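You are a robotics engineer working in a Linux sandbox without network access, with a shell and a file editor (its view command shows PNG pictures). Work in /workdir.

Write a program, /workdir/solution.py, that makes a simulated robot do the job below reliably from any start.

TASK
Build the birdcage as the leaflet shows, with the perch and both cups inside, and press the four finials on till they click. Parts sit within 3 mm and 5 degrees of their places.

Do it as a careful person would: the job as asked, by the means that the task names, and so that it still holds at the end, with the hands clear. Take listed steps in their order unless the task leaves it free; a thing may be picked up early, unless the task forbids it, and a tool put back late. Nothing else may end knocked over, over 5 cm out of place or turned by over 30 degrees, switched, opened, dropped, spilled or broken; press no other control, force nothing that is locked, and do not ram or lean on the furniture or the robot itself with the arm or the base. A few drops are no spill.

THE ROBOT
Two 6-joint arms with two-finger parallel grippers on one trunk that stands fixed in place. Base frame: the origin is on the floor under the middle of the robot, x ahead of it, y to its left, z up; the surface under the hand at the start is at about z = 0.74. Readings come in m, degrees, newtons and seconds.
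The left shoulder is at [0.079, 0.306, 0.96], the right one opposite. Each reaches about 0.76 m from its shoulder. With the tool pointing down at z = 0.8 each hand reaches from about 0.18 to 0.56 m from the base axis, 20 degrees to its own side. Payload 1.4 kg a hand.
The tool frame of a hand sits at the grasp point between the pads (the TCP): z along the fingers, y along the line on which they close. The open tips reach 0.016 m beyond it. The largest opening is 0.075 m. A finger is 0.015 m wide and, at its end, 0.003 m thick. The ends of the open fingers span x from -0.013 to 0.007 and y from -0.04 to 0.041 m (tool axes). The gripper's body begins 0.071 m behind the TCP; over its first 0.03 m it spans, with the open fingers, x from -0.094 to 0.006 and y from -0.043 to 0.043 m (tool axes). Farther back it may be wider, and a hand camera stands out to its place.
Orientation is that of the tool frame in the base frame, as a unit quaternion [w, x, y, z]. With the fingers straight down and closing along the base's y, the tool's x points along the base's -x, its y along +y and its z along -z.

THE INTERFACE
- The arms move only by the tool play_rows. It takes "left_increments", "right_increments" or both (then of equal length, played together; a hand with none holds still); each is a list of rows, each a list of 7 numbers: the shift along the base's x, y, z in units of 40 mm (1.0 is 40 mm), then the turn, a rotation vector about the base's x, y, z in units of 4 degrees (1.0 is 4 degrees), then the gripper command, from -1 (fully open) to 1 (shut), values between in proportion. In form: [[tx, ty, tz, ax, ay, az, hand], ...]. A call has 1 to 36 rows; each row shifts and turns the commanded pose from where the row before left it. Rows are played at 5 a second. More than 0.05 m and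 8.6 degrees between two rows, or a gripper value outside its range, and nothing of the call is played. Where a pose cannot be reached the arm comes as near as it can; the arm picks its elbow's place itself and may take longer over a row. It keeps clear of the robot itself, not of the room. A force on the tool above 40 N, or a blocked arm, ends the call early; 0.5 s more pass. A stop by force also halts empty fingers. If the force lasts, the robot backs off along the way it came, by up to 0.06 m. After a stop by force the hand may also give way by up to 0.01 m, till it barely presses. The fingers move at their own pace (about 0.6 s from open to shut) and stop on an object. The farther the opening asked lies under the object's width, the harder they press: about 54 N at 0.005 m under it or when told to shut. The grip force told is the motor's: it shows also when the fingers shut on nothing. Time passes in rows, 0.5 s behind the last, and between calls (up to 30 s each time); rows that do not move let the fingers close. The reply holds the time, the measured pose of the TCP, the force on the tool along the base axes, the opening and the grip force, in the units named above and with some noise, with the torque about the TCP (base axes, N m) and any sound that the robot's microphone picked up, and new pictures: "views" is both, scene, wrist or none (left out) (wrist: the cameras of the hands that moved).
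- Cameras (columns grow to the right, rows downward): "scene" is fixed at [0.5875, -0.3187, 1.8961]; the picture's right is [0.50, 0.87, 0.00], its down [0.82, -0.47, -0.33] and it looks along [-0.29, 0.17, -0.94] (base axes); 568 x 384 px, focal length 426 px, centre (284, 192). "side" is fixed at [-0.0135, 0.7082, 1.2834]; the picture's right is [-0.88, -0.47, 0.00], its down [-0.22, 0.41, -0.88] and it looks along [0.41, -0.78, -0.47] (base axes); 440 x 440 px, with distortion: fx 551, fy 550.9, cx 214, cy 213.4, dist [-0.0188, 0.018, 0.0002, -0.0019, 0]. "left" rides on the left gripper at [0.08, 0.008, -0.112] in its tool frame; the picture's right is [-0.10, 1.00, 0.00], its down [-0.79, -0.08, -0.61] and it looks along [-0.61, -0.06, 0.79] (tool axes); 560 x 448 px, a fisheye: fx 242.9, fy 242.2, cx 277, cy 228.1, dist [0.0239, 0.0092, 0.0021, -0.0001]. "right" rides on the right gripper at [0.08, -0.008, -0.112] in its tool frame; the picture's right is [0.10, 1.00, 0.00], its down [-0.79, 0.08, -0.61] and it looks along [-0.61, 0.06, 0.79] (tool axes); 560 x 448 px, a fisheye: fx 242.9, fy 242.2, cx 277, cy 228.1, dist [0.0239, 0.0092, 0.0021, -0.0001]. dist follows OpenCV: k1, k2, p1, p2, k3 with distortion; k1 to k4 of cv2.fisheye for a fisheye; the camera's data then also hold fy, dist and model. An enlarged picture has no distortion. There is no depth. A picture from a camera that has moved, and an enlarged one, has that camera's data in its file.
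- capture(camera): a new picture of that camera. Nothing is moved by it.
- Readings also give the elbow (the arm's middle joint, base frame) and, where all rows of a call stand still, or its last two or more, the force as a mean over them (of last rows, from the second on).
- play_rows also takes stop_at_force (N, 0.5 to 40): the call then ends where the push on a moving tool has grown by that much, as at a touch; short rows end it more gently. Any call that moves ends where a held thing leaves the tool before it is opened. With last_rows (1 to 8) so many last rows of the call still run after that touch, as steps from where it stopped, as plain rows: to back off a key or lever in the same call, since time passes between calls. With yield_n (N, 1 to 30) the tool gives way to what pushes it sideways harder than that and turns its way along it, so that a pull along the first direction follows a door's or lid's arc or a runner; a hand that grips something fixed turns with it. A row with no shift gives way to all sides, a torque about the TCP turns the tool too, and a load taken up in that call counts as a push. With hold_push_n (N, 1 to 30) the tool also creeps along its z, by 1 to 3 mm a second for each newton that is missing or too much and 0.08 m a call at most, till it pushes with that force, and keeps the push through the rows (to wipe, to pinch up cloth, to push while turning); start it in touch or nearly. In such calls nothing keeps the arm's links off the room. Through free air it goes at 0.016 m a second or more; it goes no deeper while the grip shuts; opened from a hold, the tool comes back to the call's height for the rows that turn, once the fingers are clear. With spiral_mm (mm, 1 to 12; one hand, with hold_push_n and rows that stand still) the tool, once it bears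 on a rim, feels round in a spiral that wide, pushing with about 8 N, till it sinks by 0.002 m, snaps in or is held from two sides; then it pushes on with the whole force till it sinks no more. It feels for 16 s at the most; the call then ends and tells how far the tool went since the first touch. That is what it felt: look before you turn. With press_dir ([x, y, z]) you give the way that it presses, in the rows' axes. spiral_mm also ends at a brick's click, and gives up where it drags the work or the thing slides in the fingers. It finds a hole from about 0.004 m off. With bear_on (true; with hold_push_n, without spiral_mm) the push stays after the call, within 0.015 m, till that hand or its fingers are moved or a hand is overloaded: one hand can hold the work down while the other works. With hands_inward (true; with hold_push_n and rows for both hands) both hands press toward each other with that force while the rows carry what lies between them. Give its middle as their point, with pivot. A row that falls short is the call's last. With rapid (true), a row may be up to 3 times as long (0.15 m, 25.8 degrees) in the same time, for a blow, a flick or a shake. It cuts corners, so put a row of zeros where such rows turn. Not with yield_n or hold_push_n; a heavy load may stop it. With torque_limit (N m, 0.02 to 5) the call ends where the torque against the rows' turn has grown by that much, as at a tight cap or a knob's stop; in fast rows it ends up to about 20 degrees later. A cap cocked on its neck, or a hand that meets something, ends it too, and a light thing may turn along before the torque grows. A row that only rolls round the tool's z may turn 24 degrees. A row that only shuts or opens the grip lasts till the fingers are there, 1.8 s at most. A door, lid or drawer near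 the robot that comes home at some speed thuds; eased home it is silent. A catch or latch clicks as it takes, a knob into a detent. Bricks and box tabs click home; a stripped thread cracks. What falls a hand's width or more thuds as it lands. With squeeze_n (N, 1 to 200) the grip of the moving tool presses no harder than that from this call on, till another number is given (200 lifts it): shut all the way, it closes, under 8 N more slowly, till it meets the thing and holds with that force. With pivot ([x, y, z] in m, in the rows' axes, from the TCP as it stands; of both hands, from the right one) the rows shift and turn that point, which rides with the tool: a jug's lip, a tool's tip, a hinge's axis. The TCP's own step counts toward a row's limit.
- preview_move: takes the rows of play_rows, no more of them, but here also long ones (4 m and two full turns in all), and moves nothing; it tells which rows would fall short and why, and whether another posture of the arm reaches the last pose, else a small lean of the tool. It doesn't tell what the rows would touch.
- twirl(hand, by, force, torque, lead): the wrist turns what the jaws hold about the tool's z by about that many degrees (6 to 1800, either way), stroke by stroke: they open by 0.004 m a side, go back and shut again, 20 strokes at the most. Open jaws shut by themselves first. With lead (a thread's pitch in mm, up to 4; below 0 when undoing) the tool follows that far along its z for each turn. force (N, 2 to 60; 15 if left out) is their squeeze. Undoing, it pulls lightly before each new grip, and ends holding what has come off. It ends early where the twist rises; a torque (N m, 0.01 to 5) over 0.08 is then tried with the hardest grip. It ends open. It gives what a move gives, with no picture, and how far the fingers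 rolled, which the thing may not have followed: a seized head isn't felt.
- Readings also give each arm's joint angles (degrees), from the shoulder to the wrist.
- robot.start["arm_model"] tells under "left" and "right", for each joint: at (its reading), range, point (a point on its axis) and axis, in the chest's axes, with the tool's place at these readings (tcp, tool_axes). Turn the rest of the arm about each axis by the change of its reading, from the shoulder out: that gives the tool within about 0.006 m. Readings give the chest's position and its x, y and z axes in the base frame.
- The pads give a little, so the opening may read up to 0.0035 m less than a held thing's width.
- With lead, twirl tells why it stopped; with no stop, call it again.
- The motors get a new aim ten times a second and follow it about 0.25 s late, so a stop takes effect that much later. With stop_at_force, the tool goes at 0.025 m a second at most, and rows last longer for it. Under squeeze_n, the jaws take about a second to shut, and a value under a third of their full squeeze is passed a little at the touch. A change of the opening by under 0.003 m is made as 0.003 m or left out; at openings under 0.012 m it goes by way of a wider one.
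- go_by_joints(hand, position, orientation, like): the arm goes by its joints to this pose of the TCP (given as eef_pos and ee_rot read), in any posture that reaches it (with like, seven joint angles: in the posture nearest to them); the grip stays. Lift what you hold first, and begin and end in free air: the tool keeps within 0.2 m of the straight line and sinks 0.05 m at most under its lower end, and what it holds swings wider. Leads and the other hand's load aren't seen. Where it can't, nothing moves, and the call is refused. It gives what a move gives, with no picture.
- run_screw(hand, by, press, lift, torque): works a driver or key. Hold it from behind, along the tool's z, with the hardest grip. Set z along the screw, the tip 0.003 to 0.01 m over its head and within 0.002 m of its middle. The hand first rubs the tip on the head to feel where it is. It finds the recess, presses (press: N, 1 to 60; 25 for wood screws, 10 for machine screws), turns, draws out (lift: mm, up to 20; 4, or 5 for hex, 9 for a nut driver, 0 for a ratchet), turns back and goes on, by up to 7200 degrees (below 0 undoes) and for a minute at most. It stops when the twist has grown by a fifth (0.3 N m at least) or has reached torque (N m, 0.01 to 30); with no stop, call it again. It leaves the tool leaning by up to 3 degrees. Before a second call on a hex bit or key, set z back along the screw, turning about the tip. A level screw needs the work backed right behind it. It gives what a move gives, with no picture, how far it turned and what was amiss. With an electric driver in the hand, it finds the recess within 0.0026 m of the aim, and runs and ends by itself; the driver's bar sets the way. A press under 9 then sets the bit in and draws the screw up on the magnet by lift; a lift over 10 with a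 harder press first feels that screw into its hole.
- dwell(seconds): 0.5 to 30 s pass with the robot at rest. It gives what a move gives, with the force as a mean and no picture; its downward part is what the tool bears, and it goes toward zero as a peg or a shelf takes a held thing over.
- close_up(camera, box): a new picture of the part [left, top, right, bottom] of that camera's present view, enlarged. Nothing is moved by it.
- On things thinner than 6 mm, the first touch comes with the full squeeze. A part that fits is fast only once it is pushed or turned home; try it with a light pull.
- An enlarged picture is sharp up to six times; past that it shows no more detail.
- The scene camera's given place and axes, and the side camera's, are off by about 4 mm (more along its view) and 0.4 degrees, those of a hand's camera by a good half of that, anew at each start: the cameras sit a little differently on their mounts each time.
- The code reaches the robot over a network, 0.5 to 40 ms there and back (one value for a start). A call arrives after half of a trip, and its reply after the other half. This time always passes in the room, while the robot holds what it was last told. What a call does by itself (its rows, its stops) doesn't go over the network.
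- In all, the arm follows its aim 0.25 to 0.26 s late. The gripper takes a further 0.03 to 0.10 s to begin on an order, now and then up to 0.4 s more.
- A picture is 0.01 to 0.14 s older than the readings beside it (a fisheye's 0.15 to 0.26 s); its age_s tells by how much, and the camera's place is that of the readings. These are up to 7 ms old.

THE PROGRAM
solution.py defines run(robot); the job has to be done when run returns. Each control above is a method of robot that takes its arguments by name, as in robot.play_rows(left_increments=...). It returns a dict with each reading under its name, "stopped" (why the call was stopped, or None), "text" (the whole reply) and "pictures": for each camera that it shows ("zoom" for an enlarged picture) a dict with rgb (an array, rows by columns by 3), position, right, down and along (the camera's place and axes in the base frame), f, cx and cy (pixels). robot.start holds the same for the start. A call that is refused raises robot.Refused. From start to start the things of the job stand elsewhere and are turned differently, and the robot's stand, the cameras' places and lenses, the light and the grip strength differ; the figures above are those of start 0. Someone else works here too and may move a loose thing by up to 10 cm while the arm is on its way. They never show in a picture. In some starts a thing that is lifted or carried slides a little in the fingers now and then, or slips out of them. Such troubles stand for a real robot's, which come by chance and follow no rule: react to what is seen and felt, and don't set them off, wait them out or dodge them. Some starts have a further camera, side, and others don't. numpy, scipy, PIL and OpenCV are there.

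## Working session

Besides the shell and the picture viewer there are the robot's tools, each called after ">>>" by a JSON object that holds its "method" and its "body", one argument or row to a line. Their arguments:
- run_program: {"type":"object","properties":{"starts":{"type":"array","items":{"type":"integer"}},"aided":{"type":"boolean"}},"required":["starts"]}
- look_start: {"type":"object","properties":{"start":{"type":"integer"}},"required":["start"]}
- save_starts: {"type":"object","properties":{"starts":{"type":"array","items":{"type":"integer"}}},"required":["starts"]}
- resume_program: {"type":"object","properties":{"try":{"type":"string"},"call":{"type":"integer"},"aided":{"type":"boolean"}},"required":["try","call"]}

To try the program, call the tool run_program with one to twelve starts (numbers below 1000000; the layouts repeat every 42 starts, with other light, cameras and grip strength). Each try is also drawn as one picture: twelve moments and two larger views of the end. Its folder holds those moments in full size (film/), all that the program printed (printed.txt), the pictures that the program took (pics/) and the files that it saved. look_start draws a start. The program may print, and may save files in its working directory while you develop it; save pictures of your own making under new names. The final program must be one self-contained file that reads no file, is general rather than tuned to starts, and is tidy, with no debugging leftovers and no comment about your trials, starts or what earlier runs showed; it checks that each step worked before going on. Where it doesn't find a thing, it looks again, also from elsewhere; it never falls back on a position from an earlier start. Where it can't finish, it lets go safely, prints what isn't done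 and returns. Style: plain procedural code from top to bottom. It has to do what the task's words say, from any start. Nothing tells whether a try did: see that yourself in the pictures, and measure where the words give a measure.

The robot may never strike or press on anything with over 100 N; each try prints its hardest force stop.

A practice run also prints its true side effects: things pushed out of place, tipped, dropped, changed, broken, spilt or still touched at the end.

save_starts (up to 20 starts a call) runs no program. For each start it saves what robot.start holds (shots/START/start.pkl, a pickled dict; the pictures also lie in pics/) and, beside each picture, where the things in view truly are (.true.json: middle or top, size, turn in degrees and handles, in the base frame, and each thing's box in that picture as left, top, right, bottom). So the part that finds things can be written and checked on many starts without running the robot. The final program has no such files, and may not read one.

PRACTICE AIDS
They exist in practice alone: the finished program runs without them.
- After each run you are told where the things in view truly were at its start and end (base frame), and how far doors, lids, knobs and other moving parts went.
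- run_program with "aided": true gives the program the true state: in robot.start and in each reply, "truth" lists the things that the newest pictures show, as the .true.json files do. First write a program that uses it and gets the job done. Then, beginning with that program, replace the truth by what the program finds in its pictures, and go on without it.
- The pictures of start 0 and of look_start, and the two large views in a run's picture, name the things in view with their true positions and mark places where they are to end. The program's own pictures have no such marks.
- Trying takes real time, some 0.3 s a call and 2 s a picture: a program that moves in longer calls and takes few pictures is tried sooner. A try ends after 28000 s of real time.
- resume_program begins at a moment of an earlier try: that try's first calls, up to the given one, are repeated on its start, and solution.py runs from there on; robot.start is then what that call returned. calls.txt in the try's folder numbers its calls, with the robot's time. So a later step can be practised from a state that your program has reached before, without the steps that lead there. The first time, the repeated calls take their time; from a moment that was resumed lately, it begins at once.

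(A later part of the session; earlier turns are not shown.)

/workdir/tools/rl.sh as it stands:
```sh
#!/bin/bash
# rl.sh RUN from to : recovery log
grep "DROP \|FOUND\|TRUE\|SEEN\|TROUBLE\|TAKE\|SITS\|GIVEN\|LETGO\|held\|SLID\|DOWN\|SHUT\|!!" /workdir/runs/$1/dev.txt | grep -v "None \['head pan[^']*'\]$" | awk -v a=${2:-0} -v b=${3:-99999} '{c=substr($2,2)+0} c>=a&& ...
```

```bash
cd /workdir; cat src/70_planning.py
```

```text
# ---------------------------------------------------------------- choosing grasps and places

HOVER = 0.05        # how far over a thing the open hand stops to look at it
CLEAR = 0.025       # how far over its seat's mouth a part is brought
TILTS = np.array([pointing(0, tilt) for tilt in np.arange(-180, 180, 5) * DEG])
PINCH_TILTS = np.array([pointing(0, side * tilt) @ shift(side * np.cos(tilt) * 6 * MM * X)      # by the lower corner
                        for side in (1, -1) for tilt in np.array([35, 45, 55, 70, 90, 110, 130]) * DEG])


def grasps_of(name, T, askew=False):
    """Tool poses in a thing's frame that close about level and come from above while it stands at T.

    Askew, they take no heed of how it is turned."""
    grip, upright = grip_of(name), turn(-rotation_of(T) * bool(askew))
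    heights = (0.6, 1, 1.35) if toppled(name) else (1,)
    points = {tuple(grip['point'] * [side, 1, height]) for side in (1, -1) for height in heights}
    yaws = np.array([shift(point) @ upright @ turn(yaw * Z) for point in points for yaw in grip['yaws']])
    grasps = np.vstack(yaws[:, None] @ (PINCH_TILTS if toppled(name) else TILTS) @ shift(-grip['pad']))
    tools, slope = T @ grasps, 0.72 if name in tumbled() else 0.27
    return grasps[(np.abs(tools[:, 2, 1]) < slope) & (tools[:, 2, 2] < -0.55)]


def raised(tools, height):
    """Tool poses higher up by so much; those by the robot's platform are drawn away from it as well."""
    result = np.array(tools)
    result[..., :3, 3] += height * (Z + X * np.clip((0.21 - tools[..., 0, 3:]) / 0.03, 0, 1))
    return result


def ease(hand, tools, height):
    """How well tool poses, and the way up from them, suit an arm; below -5 they cannot be taken.

    An arm that is nearly stretched out has little reach in hand, and wobbles."""
    low, high = posture(hand, tools), posture(hand, raised(tools, height))
    free, elbow = np.minimum(leeway(low), leeway(high)), np.minimum(low[..., 2], high[..., 2])
    tilt = np.arctan2(-tools[..., 2, 0], -tools[..., 2, 2])
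    score = np.minimum(free / (25 * DEG), 1) - 0.5 * (tilt / (45 * DEG) - 0.25) ** 2 - 2 * np.abs(tools[..., 2, 1])
    score -= (np.clip(62 * DEG - elbow, 0, 1) / (25 * DEG)) ** 2
    return np.where((free > 4 * DEG) & (np.abs(tilt) < 56 * DEG), score, -9)


def roominess(hand, tools, height, opening, bodies):
    """The same for the room round the hand."""
    way = np.array([raised(tools, h) for h in np.linspace(0, height, int(height / 0.03) + 2)])
    room = room_for(hand, posture(hand, way), opening, bodies).min(0)
    return np.where(room > 2.5 * MM, np.minimum(room / (8 * MM), 1), -9)


def blindness(hand, tools, points, bodies):
    """How nearly the bodies hide these points from the hand's camera at these tool poses, from 0 to 1."""
    lenses, points = (tools @ ARMS[hand]['mount'])[:, None, :3, 3], points[:, None]
    sight = points + np.linspace(0.15, 0.9, 14)[:, None] * (lenses - points)
    return np.clip(1 - gap(np.pad(sight, ((0, 0), (0, 0), (0, 1))), bodies) / 0.01, 0, 1)


def shunned(tools):
    """How like these tool poses are to grasps that have failed."""
    return sum(np.exp(-((tools - T) ** 2 * [1, 1, 1, 600]).sum((-1, -2)) / 0.6) for T in SPOILT)


def plan_move(name, goals, drop, costs=0.0, askew=0.0):
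    """The best hand, grasp and goal for lifting a thing and lowering it by so much to a goal.

    Askew is how much wider the hand opens in order to pinch it whichever way it lies."""
    start, goals, opening, plans = THINGS[name], np.array(goals), grip_of(name)['opening'] + askew, []
    for hand in ARMS:
        grasps = grasps_of(name, start, askew)
        grasps = grasps[ease(hand, start @ grasps, HOVER) > -5]
        score = ease(hand, goals[:, None] @ grasps, drop) - np.reshape(costs, (-1, 1))
        score += ease(hand, start @ grasps, HOVER) - np.minimum(0.7 * shunned(start @ grasps), 2.5)
        useful = np.nonzero(score.max(0) > -5)[0]
        if not len(useful):
            continue
        bodies = obstacles(name) if name == 'floor' or name in PANELS and toppled(name) else obstacles()
        score[:, useful] += roominess(hand, start @ grasps[useful], HOVER, opening, bodies)
        order = np.argsort(-score, axis=None)[:min((score > -4).sum(), 3000)]
        for first in range(0, len(order), 200):
            goal, grasp = np.unravel_index(order[first:first + 200], score.shape)
            tools = goals[goal] @ grasps[grasp]
            total = score[goal, grasp] + roominess(hand, tools, drop, opening, obstacles(name))
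            if name not in PANELS:
                up = grip_of(name)['depth'] * Z
                total -= blindness(hand, shift(up) @ tools, goals[goal, :3, 3] + up / 3, obstacles(name)[1:])
            k = total.argmax()
            if total[k] > -4:
                plans.append({'score': total[k], 'name': name, 'hand': hand, 'grasp': grasps[grasp[k]],
                              'goal': goals[goal[k]], 'askew': askew})
                break
    return best_of(plans)


def best_of(plans):
    return max(filter(None, plans), key=lambda plan: plan['score'], default=None)


def approach_of(name):
    """How high over its seat a part arrives: a panel has to pass the posts' pins too."""
    return grip_of(name)['depth'] + CLEAR + (0.015 if name in PANELS else 0)


def reach(name, floors):
    """For floor poses and each of a part's seats, how well the best grasp suits both taking and fitting."""
    goals = floors[:, None, None] @ SEATS[kind_of(name)]
    result = np.full(goals.shape[:3], -9.0)
    for hand in ARMS:
        grasps = grasps_of(name, THINGS[name])
        taking = ease(hand, THINGS[name] @ grasps, HOVER)
        for grasp, score in zip(grasps[taking > -5], taking[taking > -5]):
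            result = np.maximum(result, np.minimum(score, ease(hand, goals @ grasp, approach_of(name))))
    return result.max(-1)


def worst_reach(names, floors, free):
    """How well like parts can be shared out among these seats, judged by the hardest one."""
    table = [reach(name, floors) for name in names]
    return np.max([np.min([np.ones(len(floors))] + [row[:, k] for row, k in zip(table, order)], 0)
                   for order in itertools.permutations(free, len(names))], 0)


def free_seats(name):
    taken = [T[:3, 3] for T in PLACED.values()] + [np.ones(3)]
    return [k for k, seat in enumerate(SEATS[kind_of(name)]) if norm(taken - seat[0, :3, 3]).min() > MM]


@contextlib.contextmanager
def imagining(floor, placed):
    """Plan as if the floor lay at this pose with these further parts, as {name: seat}, built in."""
    saved = dict(THINGS), dict(PLACED)
    PLACED.update(placed)
    THINGS.update({name: floor @ seat for name, seat in PLACED.items()}, floor=floor)
    yield
    for table, entries in zip((THINGS, PLACED), saved):
        table.clear()
        table.update(entries)


def rehearse(names, known):
    """Plans that fit all these parts, in the order whose hardest move is the easiest; none if they cannot be."""
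    key = tuple((name, *free_seats(name)) for name in names)
    if key not in known:
        orders, floor = [], THINGS['floor']
        firsts = [name for name in names if name in FALLEN] or names
        for name, k in [(name, k) for name in firsts for k in free_seats(name)]:
            plan = plan_move(name, floor @ SEATS[kind_of(name)][k], approach_of(name))
            if plan:
                with imagining(floor, {name: inv(floor) @ plan['goal']}):
                    orders.append([plan] + rehearse([like for like in names if like != name], known))
        known[key] = max((plans for plans in orders if len(plans) == len(names)), key=merit, default=[])
    return known[key]


def merit(plans):
    scores = [plan['score'] for plan in plans] or [-9]
    return min(scores) + 0.1 * np.mean(scores)


def footprint(T, margin):
    """The floor's place and the room round it, as a body."""
    return bulk(((-106 - margin, -81 - margin, 0), (106 + margin, 81 + margin, 200))), T


def floor_places():
    """Poses in front of the robot where the floor would be clear of all big things."""
    floors = np.array([place(x, y, TABLE, yaw * DEG) for x in np.arange(0.28, 0.43, 0.02)
                       for y in np.arange(-0.2, 0.15, 0.02) for yaw in range(0, 360, 15)])
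    balls = carried(floors, part_balls(SHAPES['floor']))
    room = gap(balls, bodies_of(name for name in THINGS if name not in ['floor', *CUPS, *FINIALS]))
    return floors[(room > 0.018) & (balls[..., 0].min(1) > 0.215)]


def rehearse_cage(floor):
    """The merit of the hardest step of building the cage on a floor that lies at this pose."""
    placed, merits = {}, []
    for step in (['perch'], POSTS, PANELS[:3], ['door panel'], ['roof']):
        with imagining(floor, placed):
            plans = rehearse(step, {})
        placed.update({plan['name']: inv(floor) @ plan['goal'] for plan in plans})
        merits.append(merit(plans))
    return min(merits)


def work_place():
    """Where the floor should lie so that the arms can bring every part to its seat."""
    floors = floor_places()
    score = worst_reach(POSTS, floors, range(4))
    best = np.argsort(-score)[:150]
    floors, score = floors[best], score[best]
    for names in (['perch'], ['long panel'], ['door panel'], ['short panel 1', 'short panel 2'], ['roof']):
        score = np.minimum(score, worst_reach(names, floors, range(len(names))))
    score = np.minimum(score, [handiness(FINIALS[0], shift(-0.25 * Y) @ T[None], T)[0] for T in floors])
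    score += [0.1 * np.clip((plan_move('floor', [T], 0.03) or {'score': 0})['score'] / 3, 0, 1) for T in floors]
    rehearsed = []
    for k in np.argsort(-score)[:10]:
        rehearsed.append((rehearse_cage(floors[k]), k))
        if max(rehearsed)[0] > 3.7 - 0.15 * len(rehearsed):
            break
    if max(rehearsed)[0] < -5:
        raise Trouble('there is no place to build the cage')
    return floors[max(rehearsed)[1]]


def plan_floor(goal):
    """Bring the floor to its place, or as near to it as one grasp allows."""
    floors = floor_places()
    floors = floors[gap(carried(floors, part_balls(SHAPES['floor'])), bodies_of(CUPS + FINIALS)) > 0.012]
    costs = 1.5 + 4 * norm(floors[:, :3, 3] - goal[:3, 3]) + 0.7 * norm(floors[:, :3, 0] - goal[:3, 0])
    return plan_move('floor', [goal, *floors], 0.03, np.r_[0, costs])


def handiness(name, spots, floor):
    """How well a round part could be brought from each of these spots to the hardest of its seats."""
    grasps = np.array([[shift(grip_of(name)['point']) @ pointing(yaw * DEG, tilt * DEG) for yaw in range(0, 360, 30)]
                       for tilt in (0, 15, 30, 45)])
    result = []
    for hand in ARMS:
        taking = ease(hand, spots[:, None, None] @ grasps, HOVER).max(-1)
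        fitting = ease(hand, floor @ SEATS[kind_of(name)][:, :1, None] @ grasps, approach_of(name)).max(-1)
        result.append(np.minimum(taking[:, None], fitting).max(-1))
    return np.max(result, 0).min(-1)


def room_round(name, floor):
    """What a small part has to keep out of: a cup the floor's place, a finial also the cage's shadow."""
    return footprint(floor, 70 if name in FINIALS else 15)


def lies(name):
    return THINGS[name][2, 2] < 0.7


def awkward(name, floor):
    """Whether a cup or a finial has to be moved before it can be fitted."""
    T = THINGS[name]
    near = gap(carried(T, part_balls(shape_of(name))), [room_round(name, floor)]) < 0
    return lies(name) or near or footing(name, T)[2, 3] > TABLE or handiness(name, T[None], floor)[0] < 0.2


def plan_aside(name, floor):
    """Stand a cup or a finial on an open, handy spot; a finial that is hard to stand up is first laid handier."""
    spots = np.array([place(x, y, TABLE) for x in np.arange(0.24, 0.56, 0.04) for y in np.arange(-0.6, 0.45, 0.04)])
    balls = carried(spots, np.array([[0, 0, 0, 0.03]]))
    room = gap(balls, bodies_of(thing for thing in THINGS if thing != name))
    free = (room > 0.012) & (gap(balls, [room_round(name, floor)]) > 0)
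    spots, room = spots[free], room[free]
    cost = 0.5 * norm(spots[:, :3, 3] - THINGS[name][:3, 3]) + 8 * np.maximum(0.04 - room, 0)
    cost += np.minimum(2 * (0.7 - np.minimum(handiness(name, spots, floor), 0.7)), 2)
    spots = np.vstack(spots[:, None] @ [turn(yaw * DEG * Z) for yaw in range(0, 360, 30)])
    cost = np.repeat(cost, 12)
    leans = np.array([0, 10, 20] if lies(name) else [0]) * DEG
    rests = np.array([shift(lying(name)[2, 3] * np.sin(lean) * Z) @ turn(lean * Y) for lean in leans])
    plan = plan_move(name, np.vstack(spots[:, None] @ rests), 0.03, np.ravel(cost[:, None] + 2 * leans))
    if not lies(name) or plan and plan['score'] > 1.5:
        return plan
    grasps, laid = grasps_of(name, lying(name)), spots @ lying(name)
    grasps = grasps[(rests[-1] @ grasps)[:, 2, 2] < -0.55]
    handy = np.max([np.minimum(ease(hand, laid[:, None] @ grasps, HOVER),
                               ease(hand, (spots @ rests[-1])[:, None] @ grasps, 0.03)).max(-1) for hand in ARMS], 0)
    cost += 2 * (1 - np.maximum(handy, -1)) + (norm(spots[:, :3, 3] - THINGS[name][:3, 3]) < 0.05)
    return best_of([plan, plan_move(name, laid, 0.03, cost)]) or plan_move(name, laid, 0.03, cost, 0.011)


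def onward(name, poses, grasps, goals, merits, drop):
    """How well a part could be brought from each of these poses to the best of the goals, by one of the grasps."""
    result = []
    for hand in ARMS:
        arriving = np.minimum(ease(hand, goals[:, None] @ grasps, drop), np.reshape(merits, (-1, 1))).max(0)
        tools = poses[:, None] @ grasps
        score = np.minimum(ease(hand, tools, HOVER), arriving)
        if (score > -1).any():
            score[score > -1] += roominess(hand, tools[score > -1], 0.01, 0.03, obstacles(name)) - 1
        result.append(score.max(-1))
    return np.max(result, 0)


def crowding(name, poses):
    """How near a part would come to other things at these poses: 0 in the open, 1 when it all but touches them."""
    balls = carried(poses, part_balls(shape_of(name)))
    room = np.minimum(gap(balls, bodies_of(thing for thing in THINGS if thing != name)), balls[..., 0].min(1) - 0.19)
    return (0.05 - room) / 0.04


def open_places(name, lean, roll):
    spots = itertools.product(np.arange(0.26, 0.55, 0.04), np.arange(-0.5, 0.51, 0.04), range(0, 360, 30))
    poses = np.array([place(x, y, TABLE, yaw * DEG) for x, y, yaw in spots]) @ grounded(name, 0, lean, roll)
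    return poses[crowding(name, poses) < 0.75]


def stands_for(name):
    """Where a fallen part can be stood, and at what cost: a panel in a free slot, another part on the table."""
    if name in PANELS:
        slots = [THINGS['rack'] @ IN_RACK[slot] for slot in PANELS if slot not in racked()]
        return np.array([T @ turn(yaw * Z) for T in slots for yaw in (0, np.pi)]), 0
    stands = open_places(name, 0, 0)
    return stands, crowding(name, stands)


def plan_upright(name):
    """Stand a fallen part where it can be taken as usual; if it lies awkwardly for that, first lay it handier."""
    (stands, cost), floor = stands_for(name), THINGS['floor']
    goals = floor @ np.vstack(SEATS[kind_of(name)][free_seats(name)])
    with imagining(floor, {name: np.eye(4)}):
        grasps = grasps_of(name, np.eye(4))[::3]
        merits = onward(name, stands, grasps[np.abs(grasps[:, 2, 2]) > 0.7], goals, 0.8, approach_of(name)) - cost
    stands, merits = stands[merits > -1], merits[merits > -1]
    plan = plan_move(name, stands, 0.03, 1.5 * (0.8 - merits)) if len(stands) else None
    if plan and plan['score'] > 0.5 or not toppled(name) or not len(stands):
        return plan
    roll = 90 * DEG * round(np.arctan2(THINGS[name][2, 0], THINGS[name][2, 1]) / (90 * DEG))
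    laid = np.vstack([THINGS[name][None], open_places(name, 90 * DEG, roll)])
    grasps = grasps_of(name, grounded(name, 0, 90 * DEG, roll))
    merits = onward(name, laid, grasps, stands, merits, 0.03) - crowding(name, laid)
    better = merits > max(merits[0] + 0.2, -1)
    return better.any() and plan_move(name, laid[better], 0.03, -2 * merits[better]) or plan


def plan_pull(goal):
    """Where the floor cannot be gripped: how to draw it nearer by a recess, along a line through its middle."""
    floor, bodies, plans = THINGS['floor'], obstacles('floor'), []
    turns = np.array([pointing(yaw * DEG, tilt * DEG) for yaw in ROUND for tilt in (0, 10, 20, 30, 40)])
    for (x, y), length, hand in itertools.product(RECESSES.values(), (-0.1, -0.06, 0.06, 0.1), ARMS):
        way = floor[:3, :3] @ unit(np.array([x, y, 0.0])) * length
        if gap(carried(shift(way) @ floor, part_balls(SHAPES['floor'])), bodies[1:]) < 0.01:
            continue
        tools = shift(apply(floor, (x * MM, y * MM, (FLOOR_TOP - 6) * MM))) @ turns @ shift(-FINGERTIP)
        score = np.min([ease(hand, T, HOVER) + roominess(hand, T, HOVER, 0, bodies)
                        for T in (tools, shift(way) @ tools)], 0)
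        if score.max() > -4:
            plans.append({'score': score.max() + 30 * way @ unit(goal[:3, 3] - floor[:3, 3]), 'hand': hand,
                          'hook': inv(floor) @ tools[score.argmax()], 'way': way})
    return best_of(plans)
```

```bash
cd /workdir; cat src/75_handling.py src/90_job.py
```

```text
# ---------------------------------------------------------------- taking and setting down

def settle(robot, hand, T):
    """Creep to a true tool pose against the joints' friction; where the fingertips bear on something, ease off."""
    for _ in range(3):
        if ARMS[hand]['force'][2] < 10 and norm(true_tool(hand)[:3, 3] - T[:3, 3]) > MM:
            play(robot, hand, [aimed(hand) + 0.6 * (posture(hand, T) - joints(hand, ARMS[hand]['read']))])
    if ARMS[hand]['force'][2] >= 10:
        unload(robot, hand)


def commanded(hand):
    return true_tool(hand, aimed(hand))


def nudge(robot, hand, move, step=0.01, **options):
    """Move the commanded pose by a motion of the world, which keeps its lead over the friction."""
    T = commanded(hand)
    return play(robot, hand, paced(hand, [aimed(hand), *posture(hand, between(T, move @ T, 4))], step), **options)


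def lift(robot, hand, height, **options):
    return nudge(robot, hand, raised(commanded(hand), height) @ inv(commanded(hand)), **options)


def levers(hand):
    """How far the tool rises for a radian of each joint."""
    heights = frames(hand, aimed(hand) + 1e-6 * np.eye(7, 6))[-1][:, 2, 3]
    return (heights[:6] - heights[6]) / 1e-6


def give(hand):
    """How far the soft joints give for each newton that the hand presses down with."""
    return (levers(hand) ** 2 / STIFFNESS).sum()


def press_down(robot, hand, depth, force):
    """Lower the hand by up to this depth, in small steps, till it bears with this force."""
    longest = np.clip(7 * give(hand), 1.5 * MM, 3.5 * MM)
    for step in np.diff(np.linspace(0, depth, int(np.ceil(max(depth, 0) / longest)) + 1)):
        if ARMS[hand]['force'][2] > force:
            break
        if play(robot, hand, posture(hand, between(commanded(hand), shift(-step * Z) @ commanded(hand), 2))):
            break


def unload(robot, hand):
    """Take back the push that the soft joints store."""
    if ARMS[hand]['force'][2] > 4:
        nudge(robot, hand, shift((ARMS[hand]['force'][2] - 2) * give(hand) * Z), 0.005)


def see(robot, hand, names, slack, least=0.4):
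    """Find things with a hand's camera, small ones also in a close-up."""
    cam, points = snapshot(robot, hand), corners_of(bodies_of(names))
    cams = [cam] if np.ptp(points, axis=0).max() > 0.06 else [cam, enlarged(robot, hand, cam, points)]
    if not locate(hand, cams, names, slack, least):
        lose(names[0])


def see_rest(robot, hand, name, T):
    """Look closely at how a small part near this pose has come to rest; gives its pose, or None."""
    rests, guess = rests_of(name)[1], footing(name, T)
    favour = np.array([0.2 * (angle((guess @ rest)[:3, 2], T[:3, 2]) < 30 * DEG) for rest in rests])
    variants = [[(shape_of(name), rest)] for rest in rests]
    share, k, found = examine(robot, hand, snapshot(robot, hand), guess, variants, favour)
    return found @ rests[k] if share > 0.45 else None


def lose(name):
    """Forget a thing that is not where it was, with what stands on it, so that it is looked for anew."""
    for gone in cage() if name == 'floor' else ['rack', *racked()] if name in racked() else [name]:
        del THINGS[gone]
    raise Trouble(f'the {name} is not where it was')


def cage():
    return ['floor', *PLACED]


def see_load(hand, cams, slack=0.0):
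    """Find how the load sits between the fingers: about as it was gripped, unless it has clearly slid or swung.

    Slack (mm) is given with pictures of the other hand. Only those show how far it has slid down."""
    arm, tool = ARMS[hand], true_tool(hand)
    name, screens = arm['load'][0], [PLATFORM] + [(part, shift(-3 * MM * Z) @ T) for part, T in bodies_of(THINGS)]
    pad, T = tool @ shift(grip_of(name)['pad']), tool @ arm['gripped']

    def seen(drop, shifts, turns):
        twists = np.vstack([freedom(pad, np.hypot(shifts, slack), np.hypot(turns, slack / 3)),
                            freedom(T, turns=(0, 0, 3 * (name == 'roof')))])
        found = fit(cams, [(shape_of(name), shift(-drop * Z) @ T)], twists, screens)
        pose = found['move'] @ shift(-drop * Z) @ T
        possible = not drop or found['count'] > 25 and pose[2, 3] > arm['plan']['goal'][2, 3] - 5 * MM
        return found['share'] * possible, inv(tool) @ pose

    share, held = seen(0, (1, 0.4, 1), (0.5, 1, 0.5))
    if share < (0.72 if slack else 0.62):
        drops, shifts = ((0.002, 0.01, 0.02), (3, 0.6, 3)) if slack else ((0, 0), (1.6, 0.6, 1))
        slid = max((seen(drop, shifts, (1.2, 5, 1.2)) for drop in drops), key=lambda s: s[0])
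        if slid[0] > max(share + (0.05 if slack else 0.12), 0.45):
            share, held = slid
            arm['gripped'] = held
    if share > 0.3:
        arm['load'] = (name, held)
    if share > 0.55 and (slack or name == 'roof'):
        arm['gripped'] = held


def take(robot, plan):
    """Come down on a thing, looking on the way, grip it and lift it."""
    name, hand, grasp = plan['name'], plan['hand'], plan['grasp']
    arm, grip = ARMS[hand], grip_of(name)
    park(robot, other(hand))
    arm['grip'] = 1 - 2 * (grip['opening'] + plan['askew']) / WIDEST
    travel(robot, hand, posture(hand, raised(THINGS[name] @ grasp, HOVER)))
    if name in loose() and len(rests_of(name)[1]) > 1:
        expected = THINGS.pop(name)
        seen = see_rest(robot, hand, name, expected)
        if seen is not None:
            THINGS[name] = seen
        if seen is None or angle(seen[:3, 2], expected[:3, 2]) > 20 * DEG:
            raise Trouble(f'the {name} does not lie as it seemed')
    if name not in tumbled():
        see(robot, hand, [name] + [n for n in ['rack', *racked()] if name in racked() and n != name], 2.5)
    elif see_fallen(robot, hand, name, 5) > 15 * DEG:
        raise Trouble(f'the {name} does not lie as it seemed')
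    line(robot, hand, raised(THINGS[name] @ grasp, 0.022))
    if name not in tumbled():
        see(robot, hand, [name], 1.0, 0.25 if name in racked() else 0.4)
    else:
        see_fallen(robot, hand, name, 1.5)
    line(robot, hand, THINGS[name] @ grasp, 0.01)
    settle(robot, hand, THINGS[name] @ grasp)
    press_down(robot, hand, 0.002 * toppled(name), 4)
    held = inv(true_tool(hand)) @ THINGS[name]
    set_grip(robot, hand, 0, squeeze_n=grip['squeeze'])
    if abs(arm['opening'] - grip['width'] + MM) > 3.5 * MM + plan['askew']:
        set_grip(robot, hand, grip['opening'] + plan['askew'], squeeze_n=200)
        lift(robot, hand, HOVER)
        lose(name)
    arm['gripped'] = shift((held - inv(grasp))[:3, 3] * [1, 0, 1]) @ inv(grasp)
    arm['load'] = (name, arm['gripped'])
    arm['plan'] = dict(plan, start=THINGS.pop(name), tries=0)
    if lift(robot, hand, grip['lift']):
        raise Trouble(f'the {name} does not lift')
    if name in FALLEN:
        draw_back(robot, hand)


def let_go(robot, hand, T):
    """Open the hand, leaving its load at T, and draw it up or, from a pinch, straight back."""
    arm, name = ARMS[hand], ARMS[hand]['load'][0]
    unload(robot, hand)
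    opening, back = grip_of(name)['opening'], -1.3 * true_tool(hand)[:3, 2] if toppled(name) else Z
    arm['load'], THINGS[name] = None, T
    set_grip(robot, hand, opening, squeeze_n=200)
    nudge(robot, hand, shift(0.03 * back), 0.012)


def set_down(robot, hand, goal):
    """Carry the load to a place on the table or in the rack, and let it go there once it stands."""
    arm, name = ARMS[hand], ARMS[hand]['load'][0]
    slotted = name in IN_RACK and gap(carried(goal, np.array([[0, 0, -MM, 0]])), bodies_of(['rack'])) < 0
    over, force = (0.02, 3) if slotted else (0.008, 6) if name in IN_RACK else (0.003, 3)
    if slotted and toppled(name):       # the corner under the fingers goes in first
        stile = inv(arm['load'][1])[0, 3]
        goal = goal @ about(stile * X, np.sign(stile) * 3.5 * DEG * Y)
    travel(robot, hand, posture(hand, shift(0.035 * Z) @ goal @ inv(arm['load'][1])))
    cams = [snapshot(robot, hand)]
    if slotted:
        locate(hand, cams, ['rack', *racked()], 0.5)
    see_load(hand, cams)
    for attempt in range(12 if slotted else 1):
        stray = RNG.normal(size=3) * [1, 1, 0] * min(attempt, 2) * MM
        line(robot, hand, shift(over * Z + stray) @ goal @ inv(arm['load'][1]), 0.008)
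        press_down(robot, hand, over + 0.02, force)
        if load_pose(hand)[2, 3] < goal[2, 3] + 6 * MM:
            break
    let_go(robot, hand, goal)


def put_down(robot, hand, goal):
    """Set the load on the table, and look at how it has come to rest."""
    name = ARMS[hand]['load'][0]
    set_down(robot, hand, goal)
    if name in CUPS + FINIALS:
        seen = see_rest(robot, hand, name, THINGS.pop(name))
        if seen is not None:
            THINGS[name] = seen
    elif name in tumbled():
        see_fallen(robot, hand, name, 3)
    else:
        see(robot, hand, [name], 3)


def pull_floor(robot, plan):
    """Hook the fingertips into a recess and slide the floor over the table; it then has to be found anew."""
    hand = plan['hand']
    park(robot, other(hand))
    ARMS[hand]['grip'] = 1 - 2 * 0.004 / WIDEST
    travel(robot, hand, posture(hand, shift(0.03 * Z) @ THINGS['floor'] @ plan['hook']))
    see(robot, hand, ['floor'], 2.5)
    line(robot, hand, THINGS['floor'] @ plan['hook'], 0.008)
    settle(robot, hand, THINGS['floor'] @ plan['hook'])
    del THINGS['floor']
    nudge(robot, hand, shift(plan['way']), 0.006, stop_at_force=25)
    nudge(robot, hand, shift(-0.008 * unit(plan['way'])))
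    nudge(robot, hand, shift(HOVER * Z))
    line(robot, hand, shift(0.03 * Z) @ commanded(hand))


def draw_back(robot, hand):
    """Raise a hand, with what it holds, till it is clear of everything."""
    arm = ARMS[hand]
    unload(robot, hand)
    heights = np.arange(0, 0.2, 0.01)
    q = posture(hand, np.array([raised(commanded(hand), h) for h in heights]))
    count = np.argmax(np.r_[leeway(q) < 0, True])
    room = room_for(hand, q[:count], arm['opening'], surroundings(hand), arm['load']) if count else [0]
    height = heights[np.argmax(np.minimum(room, 0.012))]
    if height and lift(robot, hand, height, stop_at_force=20) and arm['load']:
        let_go(robot, hand, load_pose(hand))        # it is stuck fast


# ---------------------------------------------------------------- the job

STEPS = [CUPS, ['perch'], POSTS, PANELS[:3], ['door panel'], ['roof'], FINIALS]


def learn_arms(robot):
    rack = ['rack', *IN_RACK]
    for hand, sights in (('right', [['floor'], ['roof'], ['floor']]), ('left', [['floor'], rack, rack, ['floor']])):
        park(robot, other(hand))
        calibrate(robot, hand, [(names, 2) for names in sights])


def deliver(robot, hand):
    """Bring a hand's load where its plan says; after three failures, back to where it came from."""
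    plan = ARMS[hand]['plan']
    plan['tries'] += 1
    if plan['tries'] > 3:
        put_down(robot, hand, plan['start'])
    elif 'seat' in plan:
        fit_load(robot, hand, plan['seat'])
    else:
        put_down(robot, hand, plan['goal'])


def carry_out(robot, plan):
    if plan['name'] in racked():
        BEFORE[plan['name']] = from_above(robot)
    SPOILT.append(THINGS[plan['name']] @ plan['grasp'])
    take(robot, plan)
    deliver(robot, plan['hand'])
    SPOILT.pop()


def lay_floor(robot, goal, moves):
    """One move toward laying the floor at its place, with the small parts standing clear; true when it is so."""
    names = [name for name in moves if moves[name] < 5 and awkward(name, goal)]
    plan = next(filter(None, (plan_aside(name, goal) for name in names)), None)
    if plan:
        moves[plan['name']] += 1
    elif norm(THINGS['floor'][:3, 3] - goal[:3, 3]) < 0.012 and angle(THINGS['floor'][:3, 0], goal[:3, 0]) < 6 * DEG:
        return True
    else:
        survey(robot, anew=True)
        if any(moves[name] < 5 and awkward(name, goal) and name not in names for name in moves):
            return False
        plan = plan_floor(goal) or plan_pull(goal)
    if not plan:
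        raise Trouble('the floor cannot be brought to its place')
    (pull_floor if 'hook' in plan else carry_out)(robot, plan)
    return False


def plan_small(name):
    """Fit a cup or a finial or, where that cannot be done from where it is, move it."""
    floor = THINGS['floor']
    goals = floor @ np.vstack(SEATS[kind_of(name)][free_seats(name)])
    plan = None if lies(name) else plan_move(name, goals, approach_of(name))
    return dict(plan, seat=inv(floor) @ plan['goal']) if plan else plan_aside(name, floor)


def plans_for(names):
    """Moves toward fitting these parts of the rack, best first: what has fallen is set upright when there is room."""
    def fittings(names):
        return [dict(plan, seat=inv(THINGS['floor']) @ plan['goal']) for plan in rehearse(names, {})]

    if all(angle(THINGS[name][:3, 2], Z) < 12 * DEG for name in tumbled()):
        yield from fittings(names)
    yield from map(plan_upright, tumbled())
    yield from fittings([name for name in names if name not in FALLEN])


def add_one(robot, step):
    """One move toward fitting these parts; true when all of them are in."""
    names = [name for name in step if name not in PLACED]
    if not names:
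        return True
    plans = plans_for(names) if names[0] in IN_RACK else map(plan_small, sorted(names, key=lies, reverse=True))
    plan = next(filter(None, plans), None)
    if not plan:
        raise Trouble('out of reach: ' + ', '.join(names))
    carry_out(robot, plan)
    return False


def persist(robot, action, *arguments):
    """Repeat an action till it gives a result; after a mishap, back off, look round and finish what was begun."""
    mishaps = 0
    for _ in range(40):
        try:
            for hand in ARMS if mishaps else []:
                draw_back(robot, hand)
            survey(robot)
            for hand in [hand for hand in ARMS if ARMS[hand]['load']]:
                deliver(robot, hand)
                survey(robot)
            result = action(robot, *arguments)
            if result is not False:
                return result
            mishaps = 0
        except (Trouble, robot.Refused, np.linalg.LinAlgError) as trouble:
            mishaps += 1
            if mishaps > 6:
                raise Trouble(str(trouble))
    raise Trouble('the work makes no headway')


def withdraw(robot):
    """Put back whatever the hands still hold, and take them clear."""
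    for hand, arm in ARMS.items():
        for _ in range(3):
            with contextlib.suppress(Trouble, robot.Refused):
                draw_back(robot, hand)
                if arm['load']:
                    set_down(robot, hand, arm['plan']['start'])
                park(robot, hand)
                break


def run(robot):
    wake(robot)
    try:
        persist(robot, learn_arms)
        persist(robot, lay_floor, work_place(), dict.fromkeys(FINIALS + CUPS, 0))
        for step in STEPS:
            persist(robot, add_one, step)
    except Exception as trouble:        # whatever it was, the hands are to end empty and clear
        print(f'Given up: {trouble}. Not fitted:', ', '.join(name for name in sum(STEPS, []) if name not in PLACED))
    withdraw(robot)
```

```bash
cd /workdir; tools/rl.sh 034_start131 479 2000 | cut -c1-200 | head -120; tail -5 runs/034_start131/printed.txt
```

```text
#479 TAKE post 1 left 3.14 [-7 28 94 59 -9 82]>[-65 45 64 68 9 -67] to [230 -127 764]/-0
#486 SHUT .0192 [1 .3 2.1]
#487 held .0192 [5.1 -.4 .2]
#488 DROP post 1 5 [322 228 898]/-71
#489 !! play_rows None ['heard: thud']
#490 TROUBLE the post 1 slipped out of the fingers
#497 TRUE [([437, 321, 829]), -90.0, 0)]
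#499 FOUND post 1 ([321, 237, 822]), 'z', [.01, 0 , 1 ]), 'x', [.28, -.96, 0 ]))
#499 TAKE post 1 left 3.41 [-13 9 123 46 -8 58]>[-65 45 65 67 9 -67] to [230 -127 764]/-0
#502 SEEN post 1 turned 89.8 [321.1 235.8 820 ] z [0 0 1] x [-.96 -.29 0 ]
#502 TROUBLE the post 1 does not lie as it seemed
#502 TAKE post 1 left 3.36 [-8 17 114 51 1 -27]>[-71 41 73 67 -0 107] to [230 -127 764]/-0
#505 SEEN post 1 turned 90.0 [320.6 239 823.2] z [0 0 1] x [.29 -.96 0 ]
#505 TROUBLE the post 1 does not lie as it seemed
#506 TAKE post 1 left 3.38 [-10 8 123 42 5 -28]>[-56 20 106 51 9 -57] to [230 3 764]/-90
#509 SEEN post 1 turned .5 [319.4 238.8 826.2] z [0 0 1] x [.29 -.96 0 ]
#511 SEEN post 1 turned .2 [319.1 238 824.8] z [0 0 1] x [.29 -.96 0 ]
#513 SHUT .0192 [-.3 .8 0 ]
#514 held .0192 [-.1 .5 -.5]
#539 LETGO post 1 [.8 1.4 -.1] [.3 -.1 .3] [.2 .5 12.6]
#543 SITS post 1
#547 TAKE post 2 left 3.11 [-8 33 91 65 40 -102]>[-43 48 66 37 -27 37] to [410 -127 764]/90
#555 SHUT .0192 [-1 .3 .1]
#556 held .0192 [2.1 .8 -1.7]
#586 LETGO post 2 [-.9 -.8 .4] [-.5 .1 -.1] [2.2 -1.6 9.1]
#590 SITS post 2
#594 TAKE post 3 left 2.78 [3 42 73 67 -4 -89]>[-73 40 75 64 5 106] to [230 -128 764]/-0
#601 SHUT .0192 [.1 -.7 1.1]
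#602 held .0192 [-.3 -1 -.4]
#627 LETGO post 3 [-1 .6 .3] [-.4 -.2 .1] [.7 -2.7 10.6]
#631 SITS post 3
#635 TAKE post 4 left 3.33 [-0 42 72 68 21 -92]>[-40 39 76 51 13 -40] to [411 2 764]/-180
#644 SHUT .0192 [-.1 -.8 .5]
#645 held .0192 [-.2 .7 -2.6]
#646 DROP post 4 0 [353 211 1003]/-98
#647 !! play_rows None ['heard: thud']
#648 TROUBLE the post 4 slipped out of the fingers
#655 TRUE [([419, -118, 831]), 90.0, 0), ([385, 385, 758]), -101.0, 98)]
#657 FOUND post 4 ([378, 373, 761]), 'z', [.2 , .97, -.13]), 'x', [.98, -.2 , .02]))
#657 TAKE post 4 left 2.24 [30 62 81 70 -30 -42]>[15 39 114 -25 13 -11] to [540 460 754]/-60
#659 SEEN post 4 turned 8.3 [376.7 375.9 759.9] z [.203 .943 -.265] x [.98 -.22 -.02]
#661 SEEN post 4 turned 1.8 [377 378.6 758.6] z [.196 .952 -.236] x [.98 -.21 -.02]
#666 SHUT .0192 [2.2 1.6 1.9]
#667 held .0192 [3.2 2.7 -2.6]
#677 DOWN [12.9 5.2 3.1] [1.1 -3.3 .3] [-2.7 -.5 7.2]
#677 LETGO post 4 [12.9 5.2 3.1] [1.1 -3.3 .3] [-2.7 -.5 7.2]
#681 TROUBLE the post 4 is not where it was
#688 TRUE [([419, -118, 831]), 90.0, 0), ([502, 440, 750]), -79.0, 90)]
#690 FOUND post 4 ([494, 431, 740]), 'z', [-.98, -.19, .02]), 'x', [.02, -.01, 1 ]))
#690 TROUBLE out of reach: post 4
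#690 TROUBLE out of reach: post 4
#690 TROUBLE out of reach: post 4
#690 TROUBLE out of reach: post 4
#690 TROUBLE out of reach: post 4
#690 TROUBLE out of reach: post 4
Given up: out of reach: post 4. Not fitted: post 4, long panel, short panel 1, short panel 2, door panel
clock 1007.6 calls 690 cpu 313
```

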